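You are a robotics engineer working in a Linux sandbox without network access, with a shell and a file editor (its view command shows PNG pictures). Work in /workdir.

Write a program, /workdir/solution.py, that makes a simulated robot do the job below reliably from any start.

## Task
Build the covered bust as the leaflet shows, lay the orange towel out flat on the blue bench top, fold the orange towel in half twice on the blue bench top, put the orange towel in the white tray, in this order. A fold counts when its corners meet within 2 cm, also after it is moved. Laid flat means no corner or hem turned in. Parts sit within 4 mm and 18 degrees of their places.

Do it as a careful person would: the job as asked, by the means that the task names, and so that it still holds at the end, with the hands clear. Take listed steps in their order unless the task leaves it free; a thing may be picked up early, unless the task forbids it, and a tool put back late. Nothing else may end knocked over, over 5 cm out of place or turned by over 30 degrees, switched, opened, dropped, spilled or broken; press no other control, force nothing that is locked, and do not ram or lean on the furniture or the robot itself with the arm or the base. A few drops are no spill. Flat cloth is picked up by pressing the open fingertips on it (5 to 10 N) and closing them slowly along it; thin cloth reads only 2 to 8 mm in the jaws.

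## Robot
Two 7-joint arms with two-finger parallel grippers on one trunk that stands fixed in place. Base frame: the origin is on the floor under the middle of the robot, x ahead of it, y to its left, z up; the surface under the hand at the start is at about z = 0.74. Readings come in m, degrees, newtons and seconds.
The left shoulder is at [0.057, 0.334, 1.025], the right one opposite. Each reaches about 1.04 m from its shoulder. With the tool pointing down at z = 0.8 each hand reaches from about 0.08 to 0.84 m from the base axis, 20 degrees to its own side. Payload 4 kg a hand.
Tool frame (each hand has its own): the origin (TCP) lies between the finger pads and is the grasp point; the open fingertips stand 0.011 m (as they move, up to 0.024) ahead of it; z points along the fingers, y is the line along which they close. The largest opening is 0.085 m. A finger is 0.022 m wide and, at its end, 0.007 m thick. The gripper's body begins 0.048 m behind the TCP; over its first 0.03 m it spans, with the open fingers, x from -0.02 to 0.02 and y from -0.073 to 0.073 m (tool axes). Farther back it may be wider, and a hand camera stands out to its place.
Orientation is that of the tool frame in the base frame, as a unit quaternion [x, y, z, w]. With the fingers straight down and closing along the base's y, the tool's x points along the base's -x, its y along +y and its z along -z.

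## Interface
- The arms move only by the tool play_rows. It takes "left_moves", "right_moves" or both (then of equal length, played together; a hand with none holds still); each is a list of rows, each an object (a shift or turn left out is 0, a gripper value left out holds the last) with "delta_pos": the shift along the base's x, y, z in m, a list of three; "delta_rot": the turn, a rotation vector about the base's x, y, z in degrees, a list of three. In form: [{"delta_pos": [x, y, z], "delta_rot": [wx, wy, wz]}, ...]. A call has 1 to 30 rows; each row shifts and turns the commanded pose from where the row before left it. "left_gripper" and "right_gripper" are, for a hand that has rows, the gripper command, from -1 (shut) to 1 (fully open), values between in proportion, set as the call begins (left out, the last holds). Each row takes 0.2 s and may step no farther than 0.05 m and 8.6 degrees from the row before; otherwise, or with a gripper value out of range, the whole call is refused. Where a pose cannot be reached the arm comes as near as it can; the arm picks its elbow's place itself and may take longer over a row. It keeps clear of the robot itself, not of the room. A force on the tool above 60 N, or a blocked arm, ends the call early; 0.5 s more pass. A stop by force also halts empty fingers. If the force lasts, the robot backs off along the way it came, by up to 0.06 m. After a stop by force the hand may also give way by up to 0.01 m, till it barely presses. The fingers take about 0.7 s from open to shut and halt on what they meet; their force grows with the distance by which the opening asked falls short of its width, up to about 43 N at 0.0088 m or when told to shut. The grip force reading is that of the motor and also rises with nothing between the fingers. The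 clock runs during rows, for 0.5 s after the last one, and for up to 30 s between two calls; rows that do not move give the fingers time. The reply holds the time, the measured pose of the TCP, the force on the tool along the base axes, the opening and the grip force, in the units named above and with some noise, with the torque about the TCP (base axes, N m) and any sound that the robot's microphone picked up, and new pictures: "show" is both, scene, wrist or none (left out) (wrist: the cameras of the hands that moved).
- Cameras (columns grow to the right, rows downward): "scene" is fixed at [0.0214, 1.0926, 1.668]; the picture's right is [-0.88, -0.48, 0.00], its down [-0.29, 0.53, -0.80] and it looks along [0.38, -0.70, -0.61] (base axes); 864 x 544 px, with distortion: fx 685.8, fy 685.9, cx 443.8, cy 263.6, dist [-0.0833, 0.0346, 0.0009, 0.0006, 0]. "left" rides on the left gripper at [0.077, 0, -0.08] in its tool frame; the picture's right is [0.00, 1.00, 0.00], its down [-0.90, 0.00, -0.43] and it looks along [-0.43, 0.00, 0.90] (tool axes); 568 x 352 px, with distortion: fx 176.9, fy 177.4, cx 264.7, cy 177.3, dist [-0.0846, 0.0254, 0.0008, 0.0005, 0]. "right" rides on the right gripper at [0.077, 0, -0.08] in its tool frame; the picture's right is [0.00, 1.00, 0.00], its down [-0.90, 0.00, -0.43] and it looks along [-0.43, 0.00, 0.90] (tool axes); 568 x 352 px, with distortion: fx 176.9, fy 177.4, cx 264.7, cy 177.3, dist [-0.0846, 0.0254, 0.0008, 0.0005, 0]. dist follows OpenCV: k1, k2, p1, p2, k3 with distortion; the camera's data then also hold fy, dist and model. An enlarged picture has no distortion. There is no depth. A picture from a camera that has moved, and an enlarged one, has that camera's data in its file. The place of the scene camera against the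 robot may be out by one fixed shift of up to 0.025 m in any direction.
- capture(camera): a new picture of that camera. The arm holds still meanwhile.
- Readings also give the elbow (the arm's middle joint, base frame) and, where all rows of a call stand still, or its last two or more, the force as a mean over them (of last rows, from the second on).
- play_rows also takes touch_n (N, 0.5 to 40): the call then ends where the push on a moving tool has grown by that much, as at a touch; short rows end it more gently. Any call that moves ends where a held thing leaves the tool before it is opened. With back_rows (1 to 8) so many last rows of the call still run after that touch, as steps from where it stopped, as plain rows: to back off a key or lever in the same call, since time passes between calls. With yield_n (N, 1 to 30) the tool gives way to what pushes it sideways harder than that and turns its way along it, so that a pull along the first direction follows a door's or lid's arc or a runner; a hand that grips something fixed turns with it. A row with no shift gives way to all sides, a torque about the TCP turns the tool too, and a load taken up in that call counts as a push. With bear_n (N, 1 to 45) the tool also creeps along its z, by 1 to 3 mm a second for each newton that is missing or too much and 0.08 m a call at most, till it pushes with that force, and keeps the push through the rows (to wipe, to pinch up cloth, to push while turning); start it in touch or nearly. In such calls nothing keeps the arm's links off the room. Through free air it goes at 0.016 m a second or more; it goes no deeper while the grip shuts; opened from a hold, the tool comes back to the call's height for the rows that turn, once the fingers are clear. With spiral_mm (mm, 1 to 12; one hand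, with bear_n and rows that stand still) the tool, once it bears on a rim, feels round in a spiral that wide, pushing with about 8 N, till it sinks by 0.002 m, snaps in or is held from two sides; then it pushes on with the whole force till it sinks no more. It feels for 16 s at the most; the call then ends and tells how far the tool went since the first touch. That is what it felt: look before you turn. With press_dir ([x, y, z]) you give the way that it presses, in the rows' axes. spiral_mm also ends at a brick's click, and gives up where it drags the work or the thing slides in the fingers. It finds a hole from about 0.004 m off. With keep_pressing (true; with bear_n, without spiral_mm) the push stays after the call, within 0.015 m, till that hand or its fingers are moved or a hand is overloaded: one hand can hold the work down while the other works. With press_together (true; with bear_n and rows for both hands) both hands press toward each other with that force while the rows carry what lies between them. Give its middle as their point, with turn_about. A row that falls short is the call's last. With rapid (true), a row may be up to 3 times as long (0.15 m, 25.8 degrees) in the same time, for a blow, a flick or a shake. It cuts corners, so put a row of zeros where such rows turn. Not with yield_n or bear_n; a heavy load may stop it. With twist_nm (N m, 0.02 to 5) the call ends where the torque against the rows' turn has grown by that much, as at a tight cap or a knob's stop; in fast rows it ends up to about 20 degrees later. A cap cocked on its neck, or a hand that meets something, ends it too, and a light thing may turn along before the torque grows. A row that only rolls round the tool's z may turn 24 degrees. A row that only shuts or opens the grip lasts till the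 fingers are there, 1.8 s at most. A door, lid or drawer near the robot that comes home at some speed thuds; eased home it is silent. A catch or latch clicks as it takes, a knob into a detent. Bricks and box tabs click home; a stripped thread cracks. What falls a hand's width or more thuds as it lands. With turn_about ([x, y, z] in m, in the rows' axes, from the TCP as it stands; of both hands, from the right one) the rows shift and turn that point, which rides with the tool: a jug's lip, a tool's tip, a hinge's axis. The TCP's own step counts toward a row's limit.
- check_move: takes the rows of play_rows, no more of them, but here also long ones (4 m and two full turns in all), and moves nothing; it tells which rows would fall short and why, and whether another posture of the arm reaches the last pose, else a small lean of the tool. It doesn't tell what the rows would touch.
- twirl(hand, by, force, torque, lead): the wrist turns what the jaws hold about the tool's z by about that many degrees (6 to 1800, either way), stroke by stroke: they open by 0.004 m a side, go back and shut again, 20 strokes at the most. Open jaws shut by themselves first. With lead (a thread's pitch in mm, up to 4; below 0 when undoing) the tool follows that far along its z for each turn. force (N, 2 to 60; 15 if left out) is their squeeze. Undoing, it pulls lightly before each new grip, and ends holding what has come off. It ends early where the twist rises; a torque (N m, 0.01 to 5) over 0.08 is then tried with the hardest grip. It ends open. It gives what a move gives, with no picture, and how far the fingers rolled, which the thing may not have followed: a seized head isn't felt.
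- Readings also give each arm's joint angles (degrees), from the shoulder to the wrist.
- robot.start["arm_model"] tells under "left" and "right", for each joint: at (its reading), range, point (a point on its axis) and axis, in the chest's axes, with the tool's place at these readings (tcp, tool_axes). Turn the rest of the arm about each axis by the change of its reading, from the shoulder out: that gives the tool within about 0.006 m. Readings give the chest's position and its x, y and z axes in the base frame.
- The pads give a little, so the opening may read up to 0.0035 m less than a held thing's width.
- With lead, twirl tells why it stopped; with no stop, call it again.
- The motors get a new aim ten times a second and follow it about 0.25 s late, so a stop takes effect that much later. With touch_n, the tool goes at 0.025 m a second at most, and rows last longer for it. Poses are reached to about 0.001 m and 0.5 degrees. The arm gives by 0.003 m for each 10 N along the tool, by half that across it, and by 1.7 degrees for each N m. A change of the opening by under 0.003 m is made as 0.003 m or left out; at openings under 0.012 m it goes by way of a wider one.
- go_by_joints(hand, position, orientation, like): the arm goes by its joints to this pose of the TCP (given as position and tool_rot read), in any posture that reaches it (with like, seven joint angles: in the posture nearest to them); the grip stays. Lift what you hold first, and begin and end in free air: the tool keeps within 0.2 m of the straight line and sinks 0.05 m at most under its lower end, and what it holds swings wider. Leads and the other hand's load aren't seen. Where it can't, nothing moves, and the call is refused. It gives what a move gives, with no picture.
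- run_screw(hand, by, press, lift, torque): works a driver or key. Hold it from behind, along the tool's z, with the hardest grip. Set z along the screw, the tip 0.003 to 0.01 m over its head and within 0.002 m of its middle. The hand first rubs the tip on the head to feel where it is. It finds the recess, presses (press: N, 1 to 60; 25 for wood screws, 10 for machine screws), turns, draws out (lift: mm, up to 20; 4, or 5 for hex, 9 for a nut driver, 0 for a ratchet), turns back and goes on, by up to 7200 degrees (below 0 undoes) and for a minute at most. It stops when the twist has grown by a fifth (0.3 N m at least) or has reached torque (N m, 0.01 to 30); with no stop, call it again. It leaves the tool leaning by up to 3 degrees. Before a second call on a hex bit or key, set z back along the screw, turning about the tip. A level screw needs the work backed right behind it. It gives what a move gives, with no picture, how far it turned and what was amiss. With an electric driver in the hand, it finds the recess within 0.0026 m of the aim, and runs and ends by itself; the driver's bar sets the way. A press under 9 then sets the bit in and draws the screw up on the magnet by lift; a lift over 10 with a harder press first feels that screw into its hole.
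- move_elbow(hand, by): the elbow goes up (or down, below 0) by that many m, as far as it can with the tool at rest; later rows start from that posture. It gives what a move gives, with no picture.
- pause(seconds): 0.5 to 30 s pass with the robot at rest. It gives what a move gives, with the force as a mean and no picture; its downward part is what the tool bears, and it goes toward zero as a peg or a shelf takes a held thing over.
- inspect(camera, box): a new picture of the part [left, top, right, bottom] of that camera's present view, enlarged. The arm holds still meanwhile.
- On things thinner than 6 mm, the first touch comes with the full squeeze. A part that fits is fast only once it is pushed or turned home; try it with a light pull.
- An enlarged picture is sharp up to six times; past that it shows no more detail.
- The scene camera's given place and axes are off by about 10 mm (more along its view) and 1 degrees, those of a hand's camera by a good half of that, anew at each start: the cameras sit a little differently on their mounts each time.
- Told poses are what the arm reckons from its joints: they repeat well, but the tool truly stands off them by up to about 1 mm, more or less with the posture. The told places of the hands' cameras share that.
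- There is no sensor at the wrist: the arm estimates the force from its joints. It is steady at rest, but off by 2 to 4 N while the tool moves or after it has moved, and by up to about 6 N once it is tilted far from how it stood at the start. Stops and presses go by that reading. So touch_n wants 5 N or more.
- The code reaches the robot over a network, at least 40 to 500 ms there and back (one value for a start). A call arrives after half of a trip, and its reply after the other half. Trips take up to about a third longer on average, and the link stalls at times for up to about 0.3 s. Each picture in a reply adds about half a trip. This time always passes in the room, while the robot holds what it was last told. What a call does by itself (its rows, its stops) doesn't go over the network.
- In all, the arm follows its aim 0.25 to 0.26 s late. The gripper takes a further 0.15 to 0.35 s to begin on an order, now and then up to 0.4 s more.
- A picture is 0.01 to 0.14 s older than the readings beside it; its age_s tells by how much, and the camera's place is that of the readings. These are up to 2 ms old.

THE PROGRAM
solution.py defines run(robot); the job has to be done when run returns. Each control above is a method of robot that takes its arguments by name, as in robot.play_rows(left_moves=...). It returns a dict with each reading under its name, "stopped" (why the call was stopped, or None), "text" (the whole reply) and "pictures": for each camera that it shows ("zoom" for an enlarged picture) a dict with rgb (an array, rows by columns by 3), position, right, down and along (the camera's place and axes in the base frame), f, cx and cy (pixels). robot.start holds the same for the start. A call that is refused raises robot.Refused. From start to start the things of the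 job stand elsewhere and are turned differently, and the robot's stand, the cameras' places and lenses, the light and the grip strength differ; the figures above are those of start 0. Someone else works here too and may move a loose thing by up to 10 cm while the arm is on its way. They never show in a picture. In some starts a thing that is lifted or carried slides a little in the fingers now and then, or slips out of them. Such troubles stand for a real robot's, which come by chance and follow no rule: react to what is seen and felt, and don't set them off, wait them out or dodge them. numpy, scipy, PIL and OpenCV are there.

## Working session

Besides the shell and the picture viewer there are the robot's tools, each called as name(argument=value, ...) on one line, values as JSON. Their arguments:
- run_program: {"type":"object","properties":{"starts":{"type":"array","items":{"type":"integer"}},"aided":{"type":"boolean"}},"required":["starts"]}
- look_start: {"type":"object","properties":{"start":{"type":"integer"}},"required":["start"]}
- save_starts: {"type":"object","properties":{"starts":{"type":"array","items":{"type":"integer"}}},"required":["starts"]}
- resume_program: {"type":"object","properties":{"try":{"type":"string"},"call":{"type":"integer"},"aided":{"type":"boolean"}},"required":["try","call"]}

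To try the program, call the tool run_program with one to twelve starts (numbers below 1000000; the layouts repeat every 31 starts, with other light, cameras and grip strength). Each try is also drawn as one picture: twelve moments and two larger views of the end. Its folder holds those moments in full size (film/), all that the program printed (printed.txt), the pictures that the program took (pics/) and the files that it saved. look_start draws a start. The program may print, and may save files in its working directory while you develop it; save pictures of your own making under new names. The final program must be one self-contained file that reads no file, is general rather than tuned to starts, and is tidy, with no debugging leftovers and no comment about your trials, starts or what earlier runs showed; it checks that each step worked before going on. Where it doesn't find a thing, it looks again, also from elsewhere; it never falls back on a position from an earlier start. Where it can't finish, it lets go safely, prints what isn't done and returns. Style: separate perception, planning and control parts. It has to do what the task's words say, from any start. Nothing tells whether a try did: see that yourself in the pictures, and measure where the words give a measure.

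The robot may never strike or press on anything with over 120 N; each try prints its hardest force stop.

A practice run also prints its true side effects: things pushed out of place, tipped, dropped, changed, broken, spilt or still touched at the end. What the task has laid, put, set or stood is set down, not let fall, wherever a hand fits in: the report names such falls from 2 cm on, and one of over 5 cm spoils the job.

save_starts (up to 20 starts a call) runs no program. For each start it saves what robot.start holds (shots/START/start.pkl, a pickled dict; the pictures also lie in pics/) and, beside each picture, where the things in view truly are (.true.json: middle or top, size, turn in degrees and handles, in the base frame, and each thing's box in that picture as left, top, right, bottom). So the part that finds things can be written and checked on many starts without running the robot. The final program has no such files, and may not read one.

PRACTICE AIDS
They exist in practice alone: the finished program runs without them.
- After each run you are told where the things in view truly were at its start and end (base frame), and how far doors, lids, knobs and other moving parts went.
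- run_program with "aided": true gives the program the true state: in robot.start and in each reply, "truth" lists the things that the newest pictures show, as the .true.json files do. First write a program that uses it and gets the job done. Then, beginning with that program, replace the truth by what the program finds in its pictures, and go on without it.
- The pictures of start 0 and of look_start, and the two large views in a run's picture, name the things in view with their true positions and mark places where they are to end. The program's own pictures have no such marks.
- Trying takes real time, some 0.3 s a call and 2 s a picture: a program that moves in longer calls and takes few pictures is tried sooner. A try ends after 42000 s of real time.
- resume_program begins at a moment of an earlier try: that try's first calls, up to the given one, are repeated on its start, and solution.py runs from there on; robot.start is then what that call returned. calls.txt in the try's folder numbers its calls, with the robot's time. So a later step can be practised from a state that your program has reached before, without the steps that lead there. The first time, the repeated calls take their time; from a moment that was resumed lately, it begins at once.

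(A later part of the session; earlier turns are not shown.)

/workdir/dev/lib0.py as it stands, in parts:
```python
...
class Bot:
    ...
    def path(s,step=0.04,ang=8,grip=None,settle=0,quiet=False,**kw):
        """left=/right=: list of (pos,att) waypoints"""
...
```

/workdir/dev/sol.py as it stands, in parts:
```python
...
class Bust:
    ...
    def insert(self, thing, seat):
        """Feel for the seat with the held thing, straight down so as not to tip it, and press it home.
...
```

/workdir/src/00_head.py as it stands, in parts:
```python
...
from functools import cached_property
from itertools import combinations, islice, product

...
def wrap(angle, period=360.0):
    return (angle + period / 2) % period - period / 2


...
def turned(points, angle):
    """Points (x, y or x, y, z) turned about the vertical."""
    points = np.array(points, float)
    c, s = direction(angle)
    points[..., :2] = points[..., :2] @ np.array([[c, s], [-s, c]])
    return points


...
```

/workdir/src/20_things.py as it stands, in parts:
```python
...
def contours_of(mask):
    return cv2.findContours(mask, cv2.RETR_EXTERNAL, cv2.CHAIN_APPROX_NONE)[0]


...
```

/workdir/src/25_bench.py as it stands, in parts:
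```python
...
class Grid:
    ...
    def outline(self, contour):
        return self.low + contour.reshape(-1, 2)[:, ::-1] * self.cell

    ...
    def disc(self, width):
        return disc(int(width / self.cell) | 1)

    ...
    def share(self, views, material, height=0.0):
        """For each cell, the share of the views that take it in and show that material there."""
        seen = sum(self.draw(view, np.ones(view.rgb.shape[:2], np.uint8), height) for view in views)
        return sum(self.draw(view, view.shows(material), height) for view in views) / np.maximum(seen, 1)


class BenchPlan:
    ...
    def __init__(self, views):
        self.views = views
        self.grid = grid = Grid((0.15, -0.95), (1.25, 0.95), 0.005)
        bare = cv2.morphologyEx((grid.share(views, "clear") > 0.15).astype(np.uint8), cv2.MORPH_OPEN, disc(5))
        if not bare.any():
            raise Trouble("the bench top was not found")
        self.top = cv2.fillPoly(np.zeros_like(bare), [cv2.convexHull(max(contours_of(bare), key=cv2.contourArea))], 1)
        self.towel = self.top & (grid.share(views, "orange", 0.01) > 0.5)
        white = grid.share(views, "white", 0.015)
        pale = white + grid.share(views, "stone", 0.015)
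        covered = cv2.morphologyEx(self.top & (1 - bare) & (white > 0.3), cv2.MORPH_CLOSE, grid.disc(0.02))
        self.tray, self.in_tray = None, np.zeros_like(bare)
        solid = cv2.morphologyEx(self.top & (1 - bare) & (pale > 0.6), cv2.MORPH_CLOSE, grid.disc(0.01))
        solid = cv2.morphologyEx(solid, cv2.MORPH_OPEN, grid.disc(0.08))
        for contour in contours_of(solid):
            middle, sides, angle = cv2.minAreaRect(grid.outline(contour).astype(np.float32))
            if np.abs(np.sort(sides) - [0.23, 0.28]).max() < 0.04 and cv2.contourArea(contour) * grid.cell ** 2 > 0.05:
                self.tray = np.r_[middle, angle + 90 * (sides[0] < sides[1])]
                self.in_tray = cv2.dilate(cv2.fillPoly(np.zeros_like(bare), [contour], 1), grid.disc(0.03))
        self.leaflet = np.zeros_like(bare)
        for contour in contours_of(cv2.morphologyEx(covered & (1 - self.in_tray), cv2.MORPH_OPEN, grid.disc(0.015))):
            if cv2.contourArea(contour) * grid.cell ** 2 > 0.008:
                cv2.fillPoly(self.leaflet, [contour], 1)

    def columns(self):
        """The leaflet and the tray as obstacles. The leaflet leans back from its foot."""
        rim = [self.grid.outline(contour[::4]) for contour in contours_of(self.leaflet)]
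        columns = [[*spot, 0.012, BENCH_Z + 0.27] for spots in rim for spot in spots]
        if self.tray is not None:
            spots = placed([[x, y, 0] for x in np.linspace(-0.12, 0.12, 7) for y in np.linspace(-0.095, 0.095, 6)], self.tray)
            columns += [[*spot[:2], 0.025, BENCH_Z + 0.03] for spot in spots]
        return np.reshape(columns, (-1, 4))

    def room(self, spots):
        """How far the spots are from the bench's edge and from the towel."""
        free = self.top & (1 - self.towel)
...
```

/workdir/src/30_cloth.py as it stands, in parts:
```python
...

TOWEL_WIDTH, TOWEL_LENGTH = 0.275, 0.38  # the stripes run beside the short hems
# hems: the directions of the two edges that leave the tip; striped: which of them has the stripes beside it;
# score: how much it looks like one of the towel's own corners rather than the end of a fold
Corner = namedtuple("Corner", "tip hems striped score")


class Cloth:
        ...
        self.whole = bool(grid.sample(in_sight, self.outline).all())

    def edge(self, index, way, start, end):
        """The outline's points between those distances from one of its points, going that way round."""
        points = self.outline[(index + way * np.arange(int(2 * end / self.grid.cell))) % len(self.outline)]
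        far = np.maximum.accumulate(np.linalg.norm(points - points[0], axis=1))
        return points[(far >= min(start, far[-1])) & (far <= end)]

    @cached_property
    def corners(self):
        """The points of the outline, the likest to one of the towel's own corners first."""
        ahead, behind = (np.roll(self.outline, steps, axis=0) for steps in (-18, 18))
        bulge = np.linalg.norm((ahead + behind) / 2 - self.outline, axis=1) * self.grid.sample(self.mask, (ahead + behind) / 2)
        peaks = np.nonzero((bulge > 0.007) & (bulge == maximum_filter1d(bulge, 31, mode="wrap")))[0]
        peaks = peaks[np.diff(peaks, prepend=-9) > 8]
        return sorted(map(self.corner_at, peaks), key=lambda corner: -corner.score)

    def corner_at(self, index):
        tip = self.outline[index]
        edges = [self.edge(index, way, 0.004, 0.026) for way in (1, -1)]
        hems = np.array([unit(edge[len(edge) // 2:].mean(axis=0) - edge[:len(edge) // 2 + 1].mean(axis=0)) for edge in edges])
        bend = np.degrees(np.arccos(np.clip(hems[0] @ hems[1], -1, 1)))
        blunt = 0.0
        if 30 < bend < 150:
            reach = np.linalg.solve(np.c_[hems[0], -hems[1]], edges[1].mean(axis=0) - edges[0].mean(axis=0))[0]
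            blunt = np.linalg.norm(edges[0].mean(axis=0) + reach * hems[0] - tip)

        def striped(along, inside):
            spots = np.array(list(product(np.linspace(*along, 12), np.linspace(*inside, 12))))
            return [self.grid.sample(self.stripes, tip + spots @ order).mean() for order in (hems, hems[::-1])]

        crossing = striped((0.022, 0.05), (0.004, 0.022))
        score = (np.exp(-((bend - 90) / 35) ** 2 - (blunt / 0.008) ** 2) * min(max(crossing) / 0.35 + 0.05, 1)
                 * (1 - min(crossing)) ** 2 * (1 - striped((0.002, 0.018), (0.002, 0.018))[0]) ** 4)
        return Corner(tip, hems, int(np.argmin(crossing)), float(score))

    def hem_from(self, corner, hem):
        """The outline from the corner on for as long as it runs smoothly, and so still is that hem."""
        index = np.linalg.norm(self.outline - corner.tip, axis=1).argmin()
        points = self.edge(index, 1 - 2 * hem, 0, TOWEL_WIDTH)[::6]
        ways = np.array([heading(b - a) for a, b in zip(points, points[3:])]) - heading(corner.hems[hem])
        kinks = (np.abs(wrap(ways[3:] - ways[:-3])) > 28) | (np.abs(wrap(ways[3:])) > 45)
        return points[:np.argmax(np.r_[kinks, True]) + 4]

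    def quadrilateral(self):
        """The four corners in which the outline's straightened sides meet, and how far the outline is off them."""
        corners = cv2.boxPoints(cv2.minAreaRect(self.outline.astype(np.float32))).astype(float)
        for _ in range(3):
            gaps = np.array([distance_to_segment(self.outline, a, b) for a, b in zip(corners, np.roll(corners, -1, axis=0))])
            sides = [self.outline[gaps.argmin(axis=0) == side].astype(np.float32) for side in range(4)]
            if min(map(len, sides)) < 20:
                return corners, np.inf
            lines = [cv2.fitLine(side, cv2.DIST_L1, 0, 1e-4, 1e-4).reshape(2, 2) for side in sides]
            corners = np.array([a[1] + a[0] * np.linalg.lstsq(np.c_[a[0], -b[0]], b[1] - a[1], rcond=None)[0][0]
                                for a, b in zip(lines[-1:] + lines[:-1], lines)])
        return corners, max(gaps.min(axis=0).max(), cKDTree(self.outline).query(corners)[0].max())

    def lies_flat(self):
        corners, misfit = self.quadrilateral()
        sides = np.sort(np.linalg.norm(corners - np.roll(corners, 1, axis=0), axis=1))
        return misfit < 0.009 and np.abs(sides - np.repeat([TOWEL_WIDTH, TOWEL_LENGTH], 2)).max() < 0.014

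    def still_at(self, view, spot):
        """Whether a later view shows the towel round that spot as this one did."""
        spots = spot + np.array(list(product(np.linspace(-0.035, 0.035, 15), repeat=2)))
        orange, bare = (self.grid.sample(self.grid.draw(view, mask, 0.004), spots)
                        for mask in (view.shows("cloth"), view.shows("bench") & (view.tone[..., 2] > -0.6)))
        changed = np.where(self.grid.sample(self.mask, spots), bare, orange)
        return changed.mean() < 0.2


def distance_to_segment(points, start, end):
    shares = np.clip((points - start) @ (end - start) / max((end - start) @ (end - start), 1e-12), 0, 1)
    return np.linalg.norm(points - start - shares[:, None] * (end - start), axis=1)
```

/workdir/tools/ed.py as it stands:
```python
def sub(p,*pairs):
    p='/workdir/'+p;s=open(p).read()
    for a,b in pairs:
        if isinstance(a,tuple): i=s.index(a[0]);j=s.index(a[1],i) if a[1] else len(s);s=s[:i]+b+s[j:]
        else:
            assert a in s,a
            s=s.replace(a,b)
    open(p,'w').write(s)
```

```bash
cd /workdir && cp -r src dev/src_v1 && python3 - <<'EOF'
import sys;sys.path.insert(0,'tools')
from ed import sub
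sub('src/30_cloth.py',
("0.275, 0.38  #","0.274, 0.375  #"),
(("    def quadrilateral(self):","    def still_at"),'''    @cached_property
    def box(self):
        """The least rectangle round the outline, with its axes (about along x and y) and its sides along them."""
        middle, _, angle = cv2.minAreaRect(self.outline.astype(np.float32))
        axes = turned(np.eye(2), wrap(angle, 90))
        sides = np.ptp(self.outline @ axes.T, axis=0)
        return Box(middle + np.array([[-1, 1], [-1, -1], [1, -1], [1, 1]]) * sides / 2 @ axes, axes, sides)

    def shortfall(self, side):
        """How far the outline stays inside that side of its box (near, right, far, left), along the side."""
        return cKDTree(self.outline).query(np.linspace(*self.box.corners[[side, (side + 1) % 4]], 25))[0]

    def nearest_inside(self, spot, inset):
        """The point nearest to the spot that lies so far inside the outline."""
        spots = self.grid.spots(cv2.distanceTransform(self.mask, cv2.DIST_L2, 5) * self.grid.cell >= inset)
        return spots[np.linalg.norm(spots - spot, axis=1).argmin()]

    @cached_property
    def quadrilateral(self):
        """The four corners in which the outline's straightened sides meet, and how far the outline is off them."""
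        corners = self.box.corners
        for _ in range(3):
            gaps = np.array([distance_to_segment(self.outline, a, b) for a, b in zip(corners, np.roll(corners, -1, axis=0))])
            sides = [self.outline[gaps.argmin(axis=0) == side].astype(np.float32) for side in range(4)]
            if min(map(len, sides)) < 20:
                return corners, np.inf
            lines = [cv2.fitLine(side, cv2.DIST_L1, 0, 1e-4, 1e-4).reshape(2, 2) for side in sides]
            corners = np.array([a[1] + a[0] * np.linalg.lstsq(np.c_[a[0], -b[0]], b[1] - a[1], rcond=None)[0][0]
                                for a, b in zip(lines[-1:] + lines[:-1], lines)])
        return corners, max(gaps.min(axis=0).max(), cKDTree(self.outline).query(corners)[0].max())

    def measures(self, depth, breadth, slack, misfit):
        """Whether the outline is a rectangle of that size along x and y."""
        corners, off = self.quadrilateral
        sides = np.linalg.norm(corners - np.roll(corners, 1, axis=0), axis=1)
        return self.whole and off < misfit and np.abs(sides - [depth, breadth] * 2).max() < slack

    def lies_flat(self):
        return self.measures(TOWEL_WIDTH, TOWEL_LENGTH, 0.007, 0.007)

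    def lies_open(self):
        """Whether the towel lies across the bench with no more than a hem or a corner turned in."""
        return self.area > 0.84 * TOWEL_WIDTH * TOWEL_LENGTH and np.abs(self.box.sides - [TOWEL_WIDTH, TOWEL_LENGTH]).max() < 0.05

    def lies_halved(self):
        return self.measures(TOWEL_WIDTH / 2, TOWEL_LENGTH, 0.009, 0.009)

    def lies_quartered(self):
        return any(self.measures(*sides, 0.016, 0.011) for sides in permutations((TOWEL_WIDTH / 2, TOWEL_LENGTH / 2)))

'''),
('''Corner = namedtuple("Corner", "tip hems striped score")
''','''Corner = namedtuple("Corner", "tip hems striped score")
Box = namedtuple("Box", "corners axes sides")  # corners: near left, near right, far right, far left
'''))
sub('src/00_head.py',("combinations, islice, product","combinations, islice, permutations, product"))
sub('src/25_bench.py',
(("        white = grid.share","    def columns"),'''        self.tray, self.in_tray = None, np.zeros_like(bare)
        self.find_tray(views)
        covered = self.top & (1 - bare) & (grid.share(views, "white", 0.015) > 0.3)
        covered = cv2.morphologyEx(covered, cv2.MORPH_CLOSE, grid.disc(0.02))
        self.leaflet = np.zeros_like(bare)
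        for contour in contours_of(cv2.morphologyEx(covered & (1 - self.in_tray), cv2.MORPH_OPEN, grid.disc(0.015))):
            if cv2.contourArea(contour) * grid.cell ** 2 > 0.008:
                cv2.fillPoly(self.leaflet, [contour], 1)

    def find_tray(self, views):
        """Take the tray's pose, with x along its long side, from these views. False if they do not show it."""
        grid = self.grid
        pale = grid.share(views, "white", 0.015) + grid.share(views, "stone", 0.015) > 0.6
        solid = cv2.morphologyEx(self.top & pale & (grid.share(views, "clear") < 0.15), cv2.MORPH_CLOSE, grid.disc(0.01))
        solid = cv2.morphologyEx(cv2.drawContours(solid, contours_of(solid), -1, 1, cv2.FILLED), cv2.MORPH_OPEN, grid.disc(0.08))
        for contour in contours_of(solid):
            middle, sides, angle = cv2.minAreaRect(grid.outline(contour).astype(np.float32))
            if np.abs(np.sort(sides) - [0.23, 0.28]).max() < 0.04 and cv2.contourArea(contour) * grid.cell ** 2 > 0.05:
                self.tray = np.r_[middle, wrap(angle + 90 * (sides[0] < sides[1]), 180)]
                self.in_tray = cv2.dilate(cv2.fillPoly(np.zeros_like(solid), [contour], 1), grid.disc(0.03))
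                return True
        return False

'''))
EOF
sed -n 120,217p src/20_things.py; cat dev/surv.py dev/runv.py
```

```text
def silhouette(view, thing, pose, level=0.0, margin=0.0):
    """Mask, at a third of the view's size, of where the thing would show, less that margin."""
    rows, columns = np.mgrid[:view.rgb.shape[0]:3, :view.rgb.shape[1]:3]
    pixels = np.c_[columns.ravel(), rows.ravel()].astype(float)
    return thing.solid.gaps(view, pixels, placed(thing.solid.balls[:, :3], pose, level)).reshape(rows.shape) < -margin


def gone(view, thing, pose, level=0.0):
    """Whether bare bench shows where the thing should be."""
    inside = silhouette(view, thing, pose, level, 0.003)
    bare = view.shows("bench", 9)[::3, ::3] & (view.tone[::3, ::3, 2] > -0.6)
    debug(f'bare {thing.name} {(bare & inside).sum() / max(inside.sum(), 1):.2f}')
    return (bare & inside).sum() > 0.2 * inside.sum()


def sightings(view, thing, level):
    """Each pose at which the view shows the thing standing upright, with a weight for how well."""
    middle = thing.solid.balls[:, :3].mean(axis=0)
    breadth = np.ptp(thing.solid.balls[:, 1]) + 2 * np.median(thing.solid.balls[:, 3])
    for contour, pixels in outlines(view, thing):
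        spot = view.on_level(contour[:, 0].mean(axis=0), level + middle[2])
        size = np.sqrt(cv2.contourArea(contour)) * view.pixel_size(at_height(spot, level + middle[2]))
        if not 0.5 < size / breadth < 2.5:
            continue
        guesses = [np.r_[spot - turned(middle, yaw)[:2], yaw] for yaw in range(0, max(thing.period, 1), 45)]
        pose, misfit = min((fit_pose(view, pixels, thing, guess, level) for guess in guesses), key=lambda fit: fit[1])
        inside = silhouette(view, thing, pose, level)
        patch = cv2.fillPoly(np.zeros(view.rgb.shape[:2], np.uint8), [contour if thing.period else cv2.convexHull(contour)], 1)
        overlap = (inside & patch[::3, ::3]).sum() / max((inside | patch[::3, ::3]).sum(), 1)
        if misfit < thing.tolerance and overlap > 0.72:
            yield pose, overlap ** 4 * len(pixels) / len(contour) ** 0.5 / (misfit + 0.0003)


def find(views, thing, level=0.0, taken=()):
    """The pose of the upright thing that the views best agree on, or None. Other things stand at the taken poses."""
    seen = [(pose, weight) for view in views for pose, weight in sightings(view, thing, level)
            if all(np.linalg.norm(pose[:2] - other[:2]) > 0.03 for other in taken)]
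    if not seen:
        return None
    poses, weights = np.array([pose for pose, _ in seen]), np.array([weight for _, weight in seen])
    close = np.linalg.norm(poses[:, None, :2] - poses[None, :, :2], axis=2) < 0.015
    return poses[np.argmax(close @ weights + weights)]


def find_fallen(views, thing, spot):
    """Rotation and shift of a part that lies about there in any way, from views of several sides; or None."""
    balls, sights, rays = thing.solid.balls, [], []
    for view in views:
        aim = tuple(view.project(at_height(spot, 0.02)))
        contour = max(contours_of(mask_of(view, thing, 11)), key=lambda c: cv2.pointPolygonTest(c, aim, True), default=None)
        if contour is not None and 0.025 < np.sqrt(cv2.contourArea(contour)) * view.pixel_size(at_height(spot, 0)) < 0.075:
            sights.append((view, contour[::1 + len(contour) // 60, 0].astype(float)))
            rays.append(view.rays(contour[:, 0].mean(axis=0)))
    if len(sights) < 3:
        return None
    across = [np.eye(3) - np.outer(ray, ray) for ray in rays]
    centre = np.linalg.solve(sum(across), sum(a @ view.origin for a, (view, _) in zip(across, sights)))
    middle = np.median(thing.solid.surface(), axis=0)

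    def gaps(state):
        centres = Rotation.from_rotvec(state[:3]).apply(balls[:, :3] - middle) + centre + 0.03 * state[3:]
        return np.concatenate([thing.solid.gaps(view, pixels, centres) for view, pixels in sights]) / 0.001

    guesses = np.c_[Rotation.random(700, random_state=0).as_rotvec(), np.zeros((700, 3))]
    guesses = sorted(guesses, key=lambda guess: np.abs(gaps(guess)).mean())[:20]
    fit = min((least_squares(gaps, guess, loss="soft_l1", max_nfev=25) for guess in guesses), key=lambda fit: fit.cost)
    if np.percentile(np.abs(fit.fun), 75) * 0.001 > 1.3 * thing.tolerance:
        return None
    rotation = Rotation.from_rotvec(fit.x[:3])
    return rotation, centre + 0.03 * fit.x[3:] - rotation.apply(middle)


def nose_heading(view, stand):
    """The heading of the stand's lettering, which runs from near its middle toward the nose; None if hidden."""
    parts = cv2.dilate(view.shows("stone", 11) | view.shows("wood", 11), disc(9))
    spots = view.on_level(np.argwhere((view.tone[..., 2] > 0.55) & (parts == 0))[:, ::-1], STAND.height) - stand[:2]
    spots = spots[np.abs(np.linalg.norm(spots, axis=1) - 0.036) < 0.02]
    if len(spots) < 30:
        return None
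    spots = spots[np.linalg.norm(spots - np.median(spots, axis=0), axis=1) < 0.026]
    spread, axes = np.linalg.eigh(np.cov(spots.T))
    if not (spread[0] < 0.004 ** 2 and spread[1] > 0.008 ** 2):
        return None
    return heading(axes[:, 1] * np.sign(axes[:, 1] @ spots.mean(axis=0)))


def find_peg(view, near, height):
    """The middle of the brass peg's top that stands about there and so high, or None."""
    pixels = np.argwhere(view.shows("brass", 3))[:, ::-1]
    spots = view.on_level(pixels, height)
    close = np.linalg.norm(spots - near[:2], axis=1) < 0.009
    if close.sum() < 20:
        return None
    light = view.tone[pixels[close, 1], pixels[close, 0], 2]
    return spots[close][light > np.percentile(light, 90) - 0.35].mean(axis=0)


import sys,pickle;sys.path[:0]=['/workdir/dev','/workdir/tools']
from sol import *
from mont import mont
STARTS=[1,2,5,7,13,15,20,21,27,29]
def load(s):
    d=pickle.load(open(f'/workdir/runs/012_start{s}/e6.pkl','rb'))
    d['tone']={h:find_bench_tone([p for st in d['cal'][h] for p in st]) for h in SIDE}
    d['views']={h:[[View(p,d['mount'][h],d['tone'][h]) for p in st] for st in d['cal'][h]] for h in SIDE}
    return d
COL=dict(bench=(0,0,120),tint=(0,200,200),black=(60,60,60),white=(255,255,255),stone=(0,220,0),wood=(140,60,0),orange=(255,140,0),brass=(255,255,0))
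def classes(v):
    im=np.zeros_like(v.rgb);im[:]=(160,0,160)
    for k,c in COL.items(): im[v.shows(k,3 if k=='brass' else 5)>0]=c
    return im
if __name__=='__main__':
    d=load(int(sys.argv[1]));print(d['tone'])
    mont([classes(v) for st in d['views'][sys.argv[2]] for v in st],4,scale=0.5)
import sys,json,glob,os,pickle;sys.path[:0]=['/workdir/dev','/workdir/tools']
import sol
sol.debug=lambda *a,**k:None
from sol import *
from mont import mont
from PIL import Image
def pic(f):
    j=json.load(open(f[:-4]+'.json'));j['rgb']=np.array(Image.open(f).convert('RGB'))
    for k in('position','right','down','along'): j[k]=np.array(j[k])
    return j
class Run:
    def __init__(s,d):
        s.d=d='/workdir/runs/'+d;s.files=sorted(glob.glob(d+'/pics/*_zoom.png'))
        c=d+'/cal.pkl'
        if not os.path.exists(c):
            P=[pic(f) for f in s.files[:48]];S={h:[P[8*i+4*k:8*i+4*k+4] for i in range(6)] for k,h in enumerate(SIDE)}
            pickle.dump(({h:fit_mount(S[h]) for h in SIDE},{h:find_bench_tone(sum(S[h],[])) for h in SIDE}),open(c,'wb'))
        s.mount,s.tone=pickle.load(open(c,'rb'))
    def view(s,n,h='left'): return View(pic(f'{s.d}/pics/{n:03d}_zoom.png'),s.mount[h],s.tone[h])
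    def survey(s): return [View(pic(f),s.mount[h],s.tone[h]) for i,f in enumerate(s.files[:48]) for h in [list(SIDE)[i//4%2]]]
```

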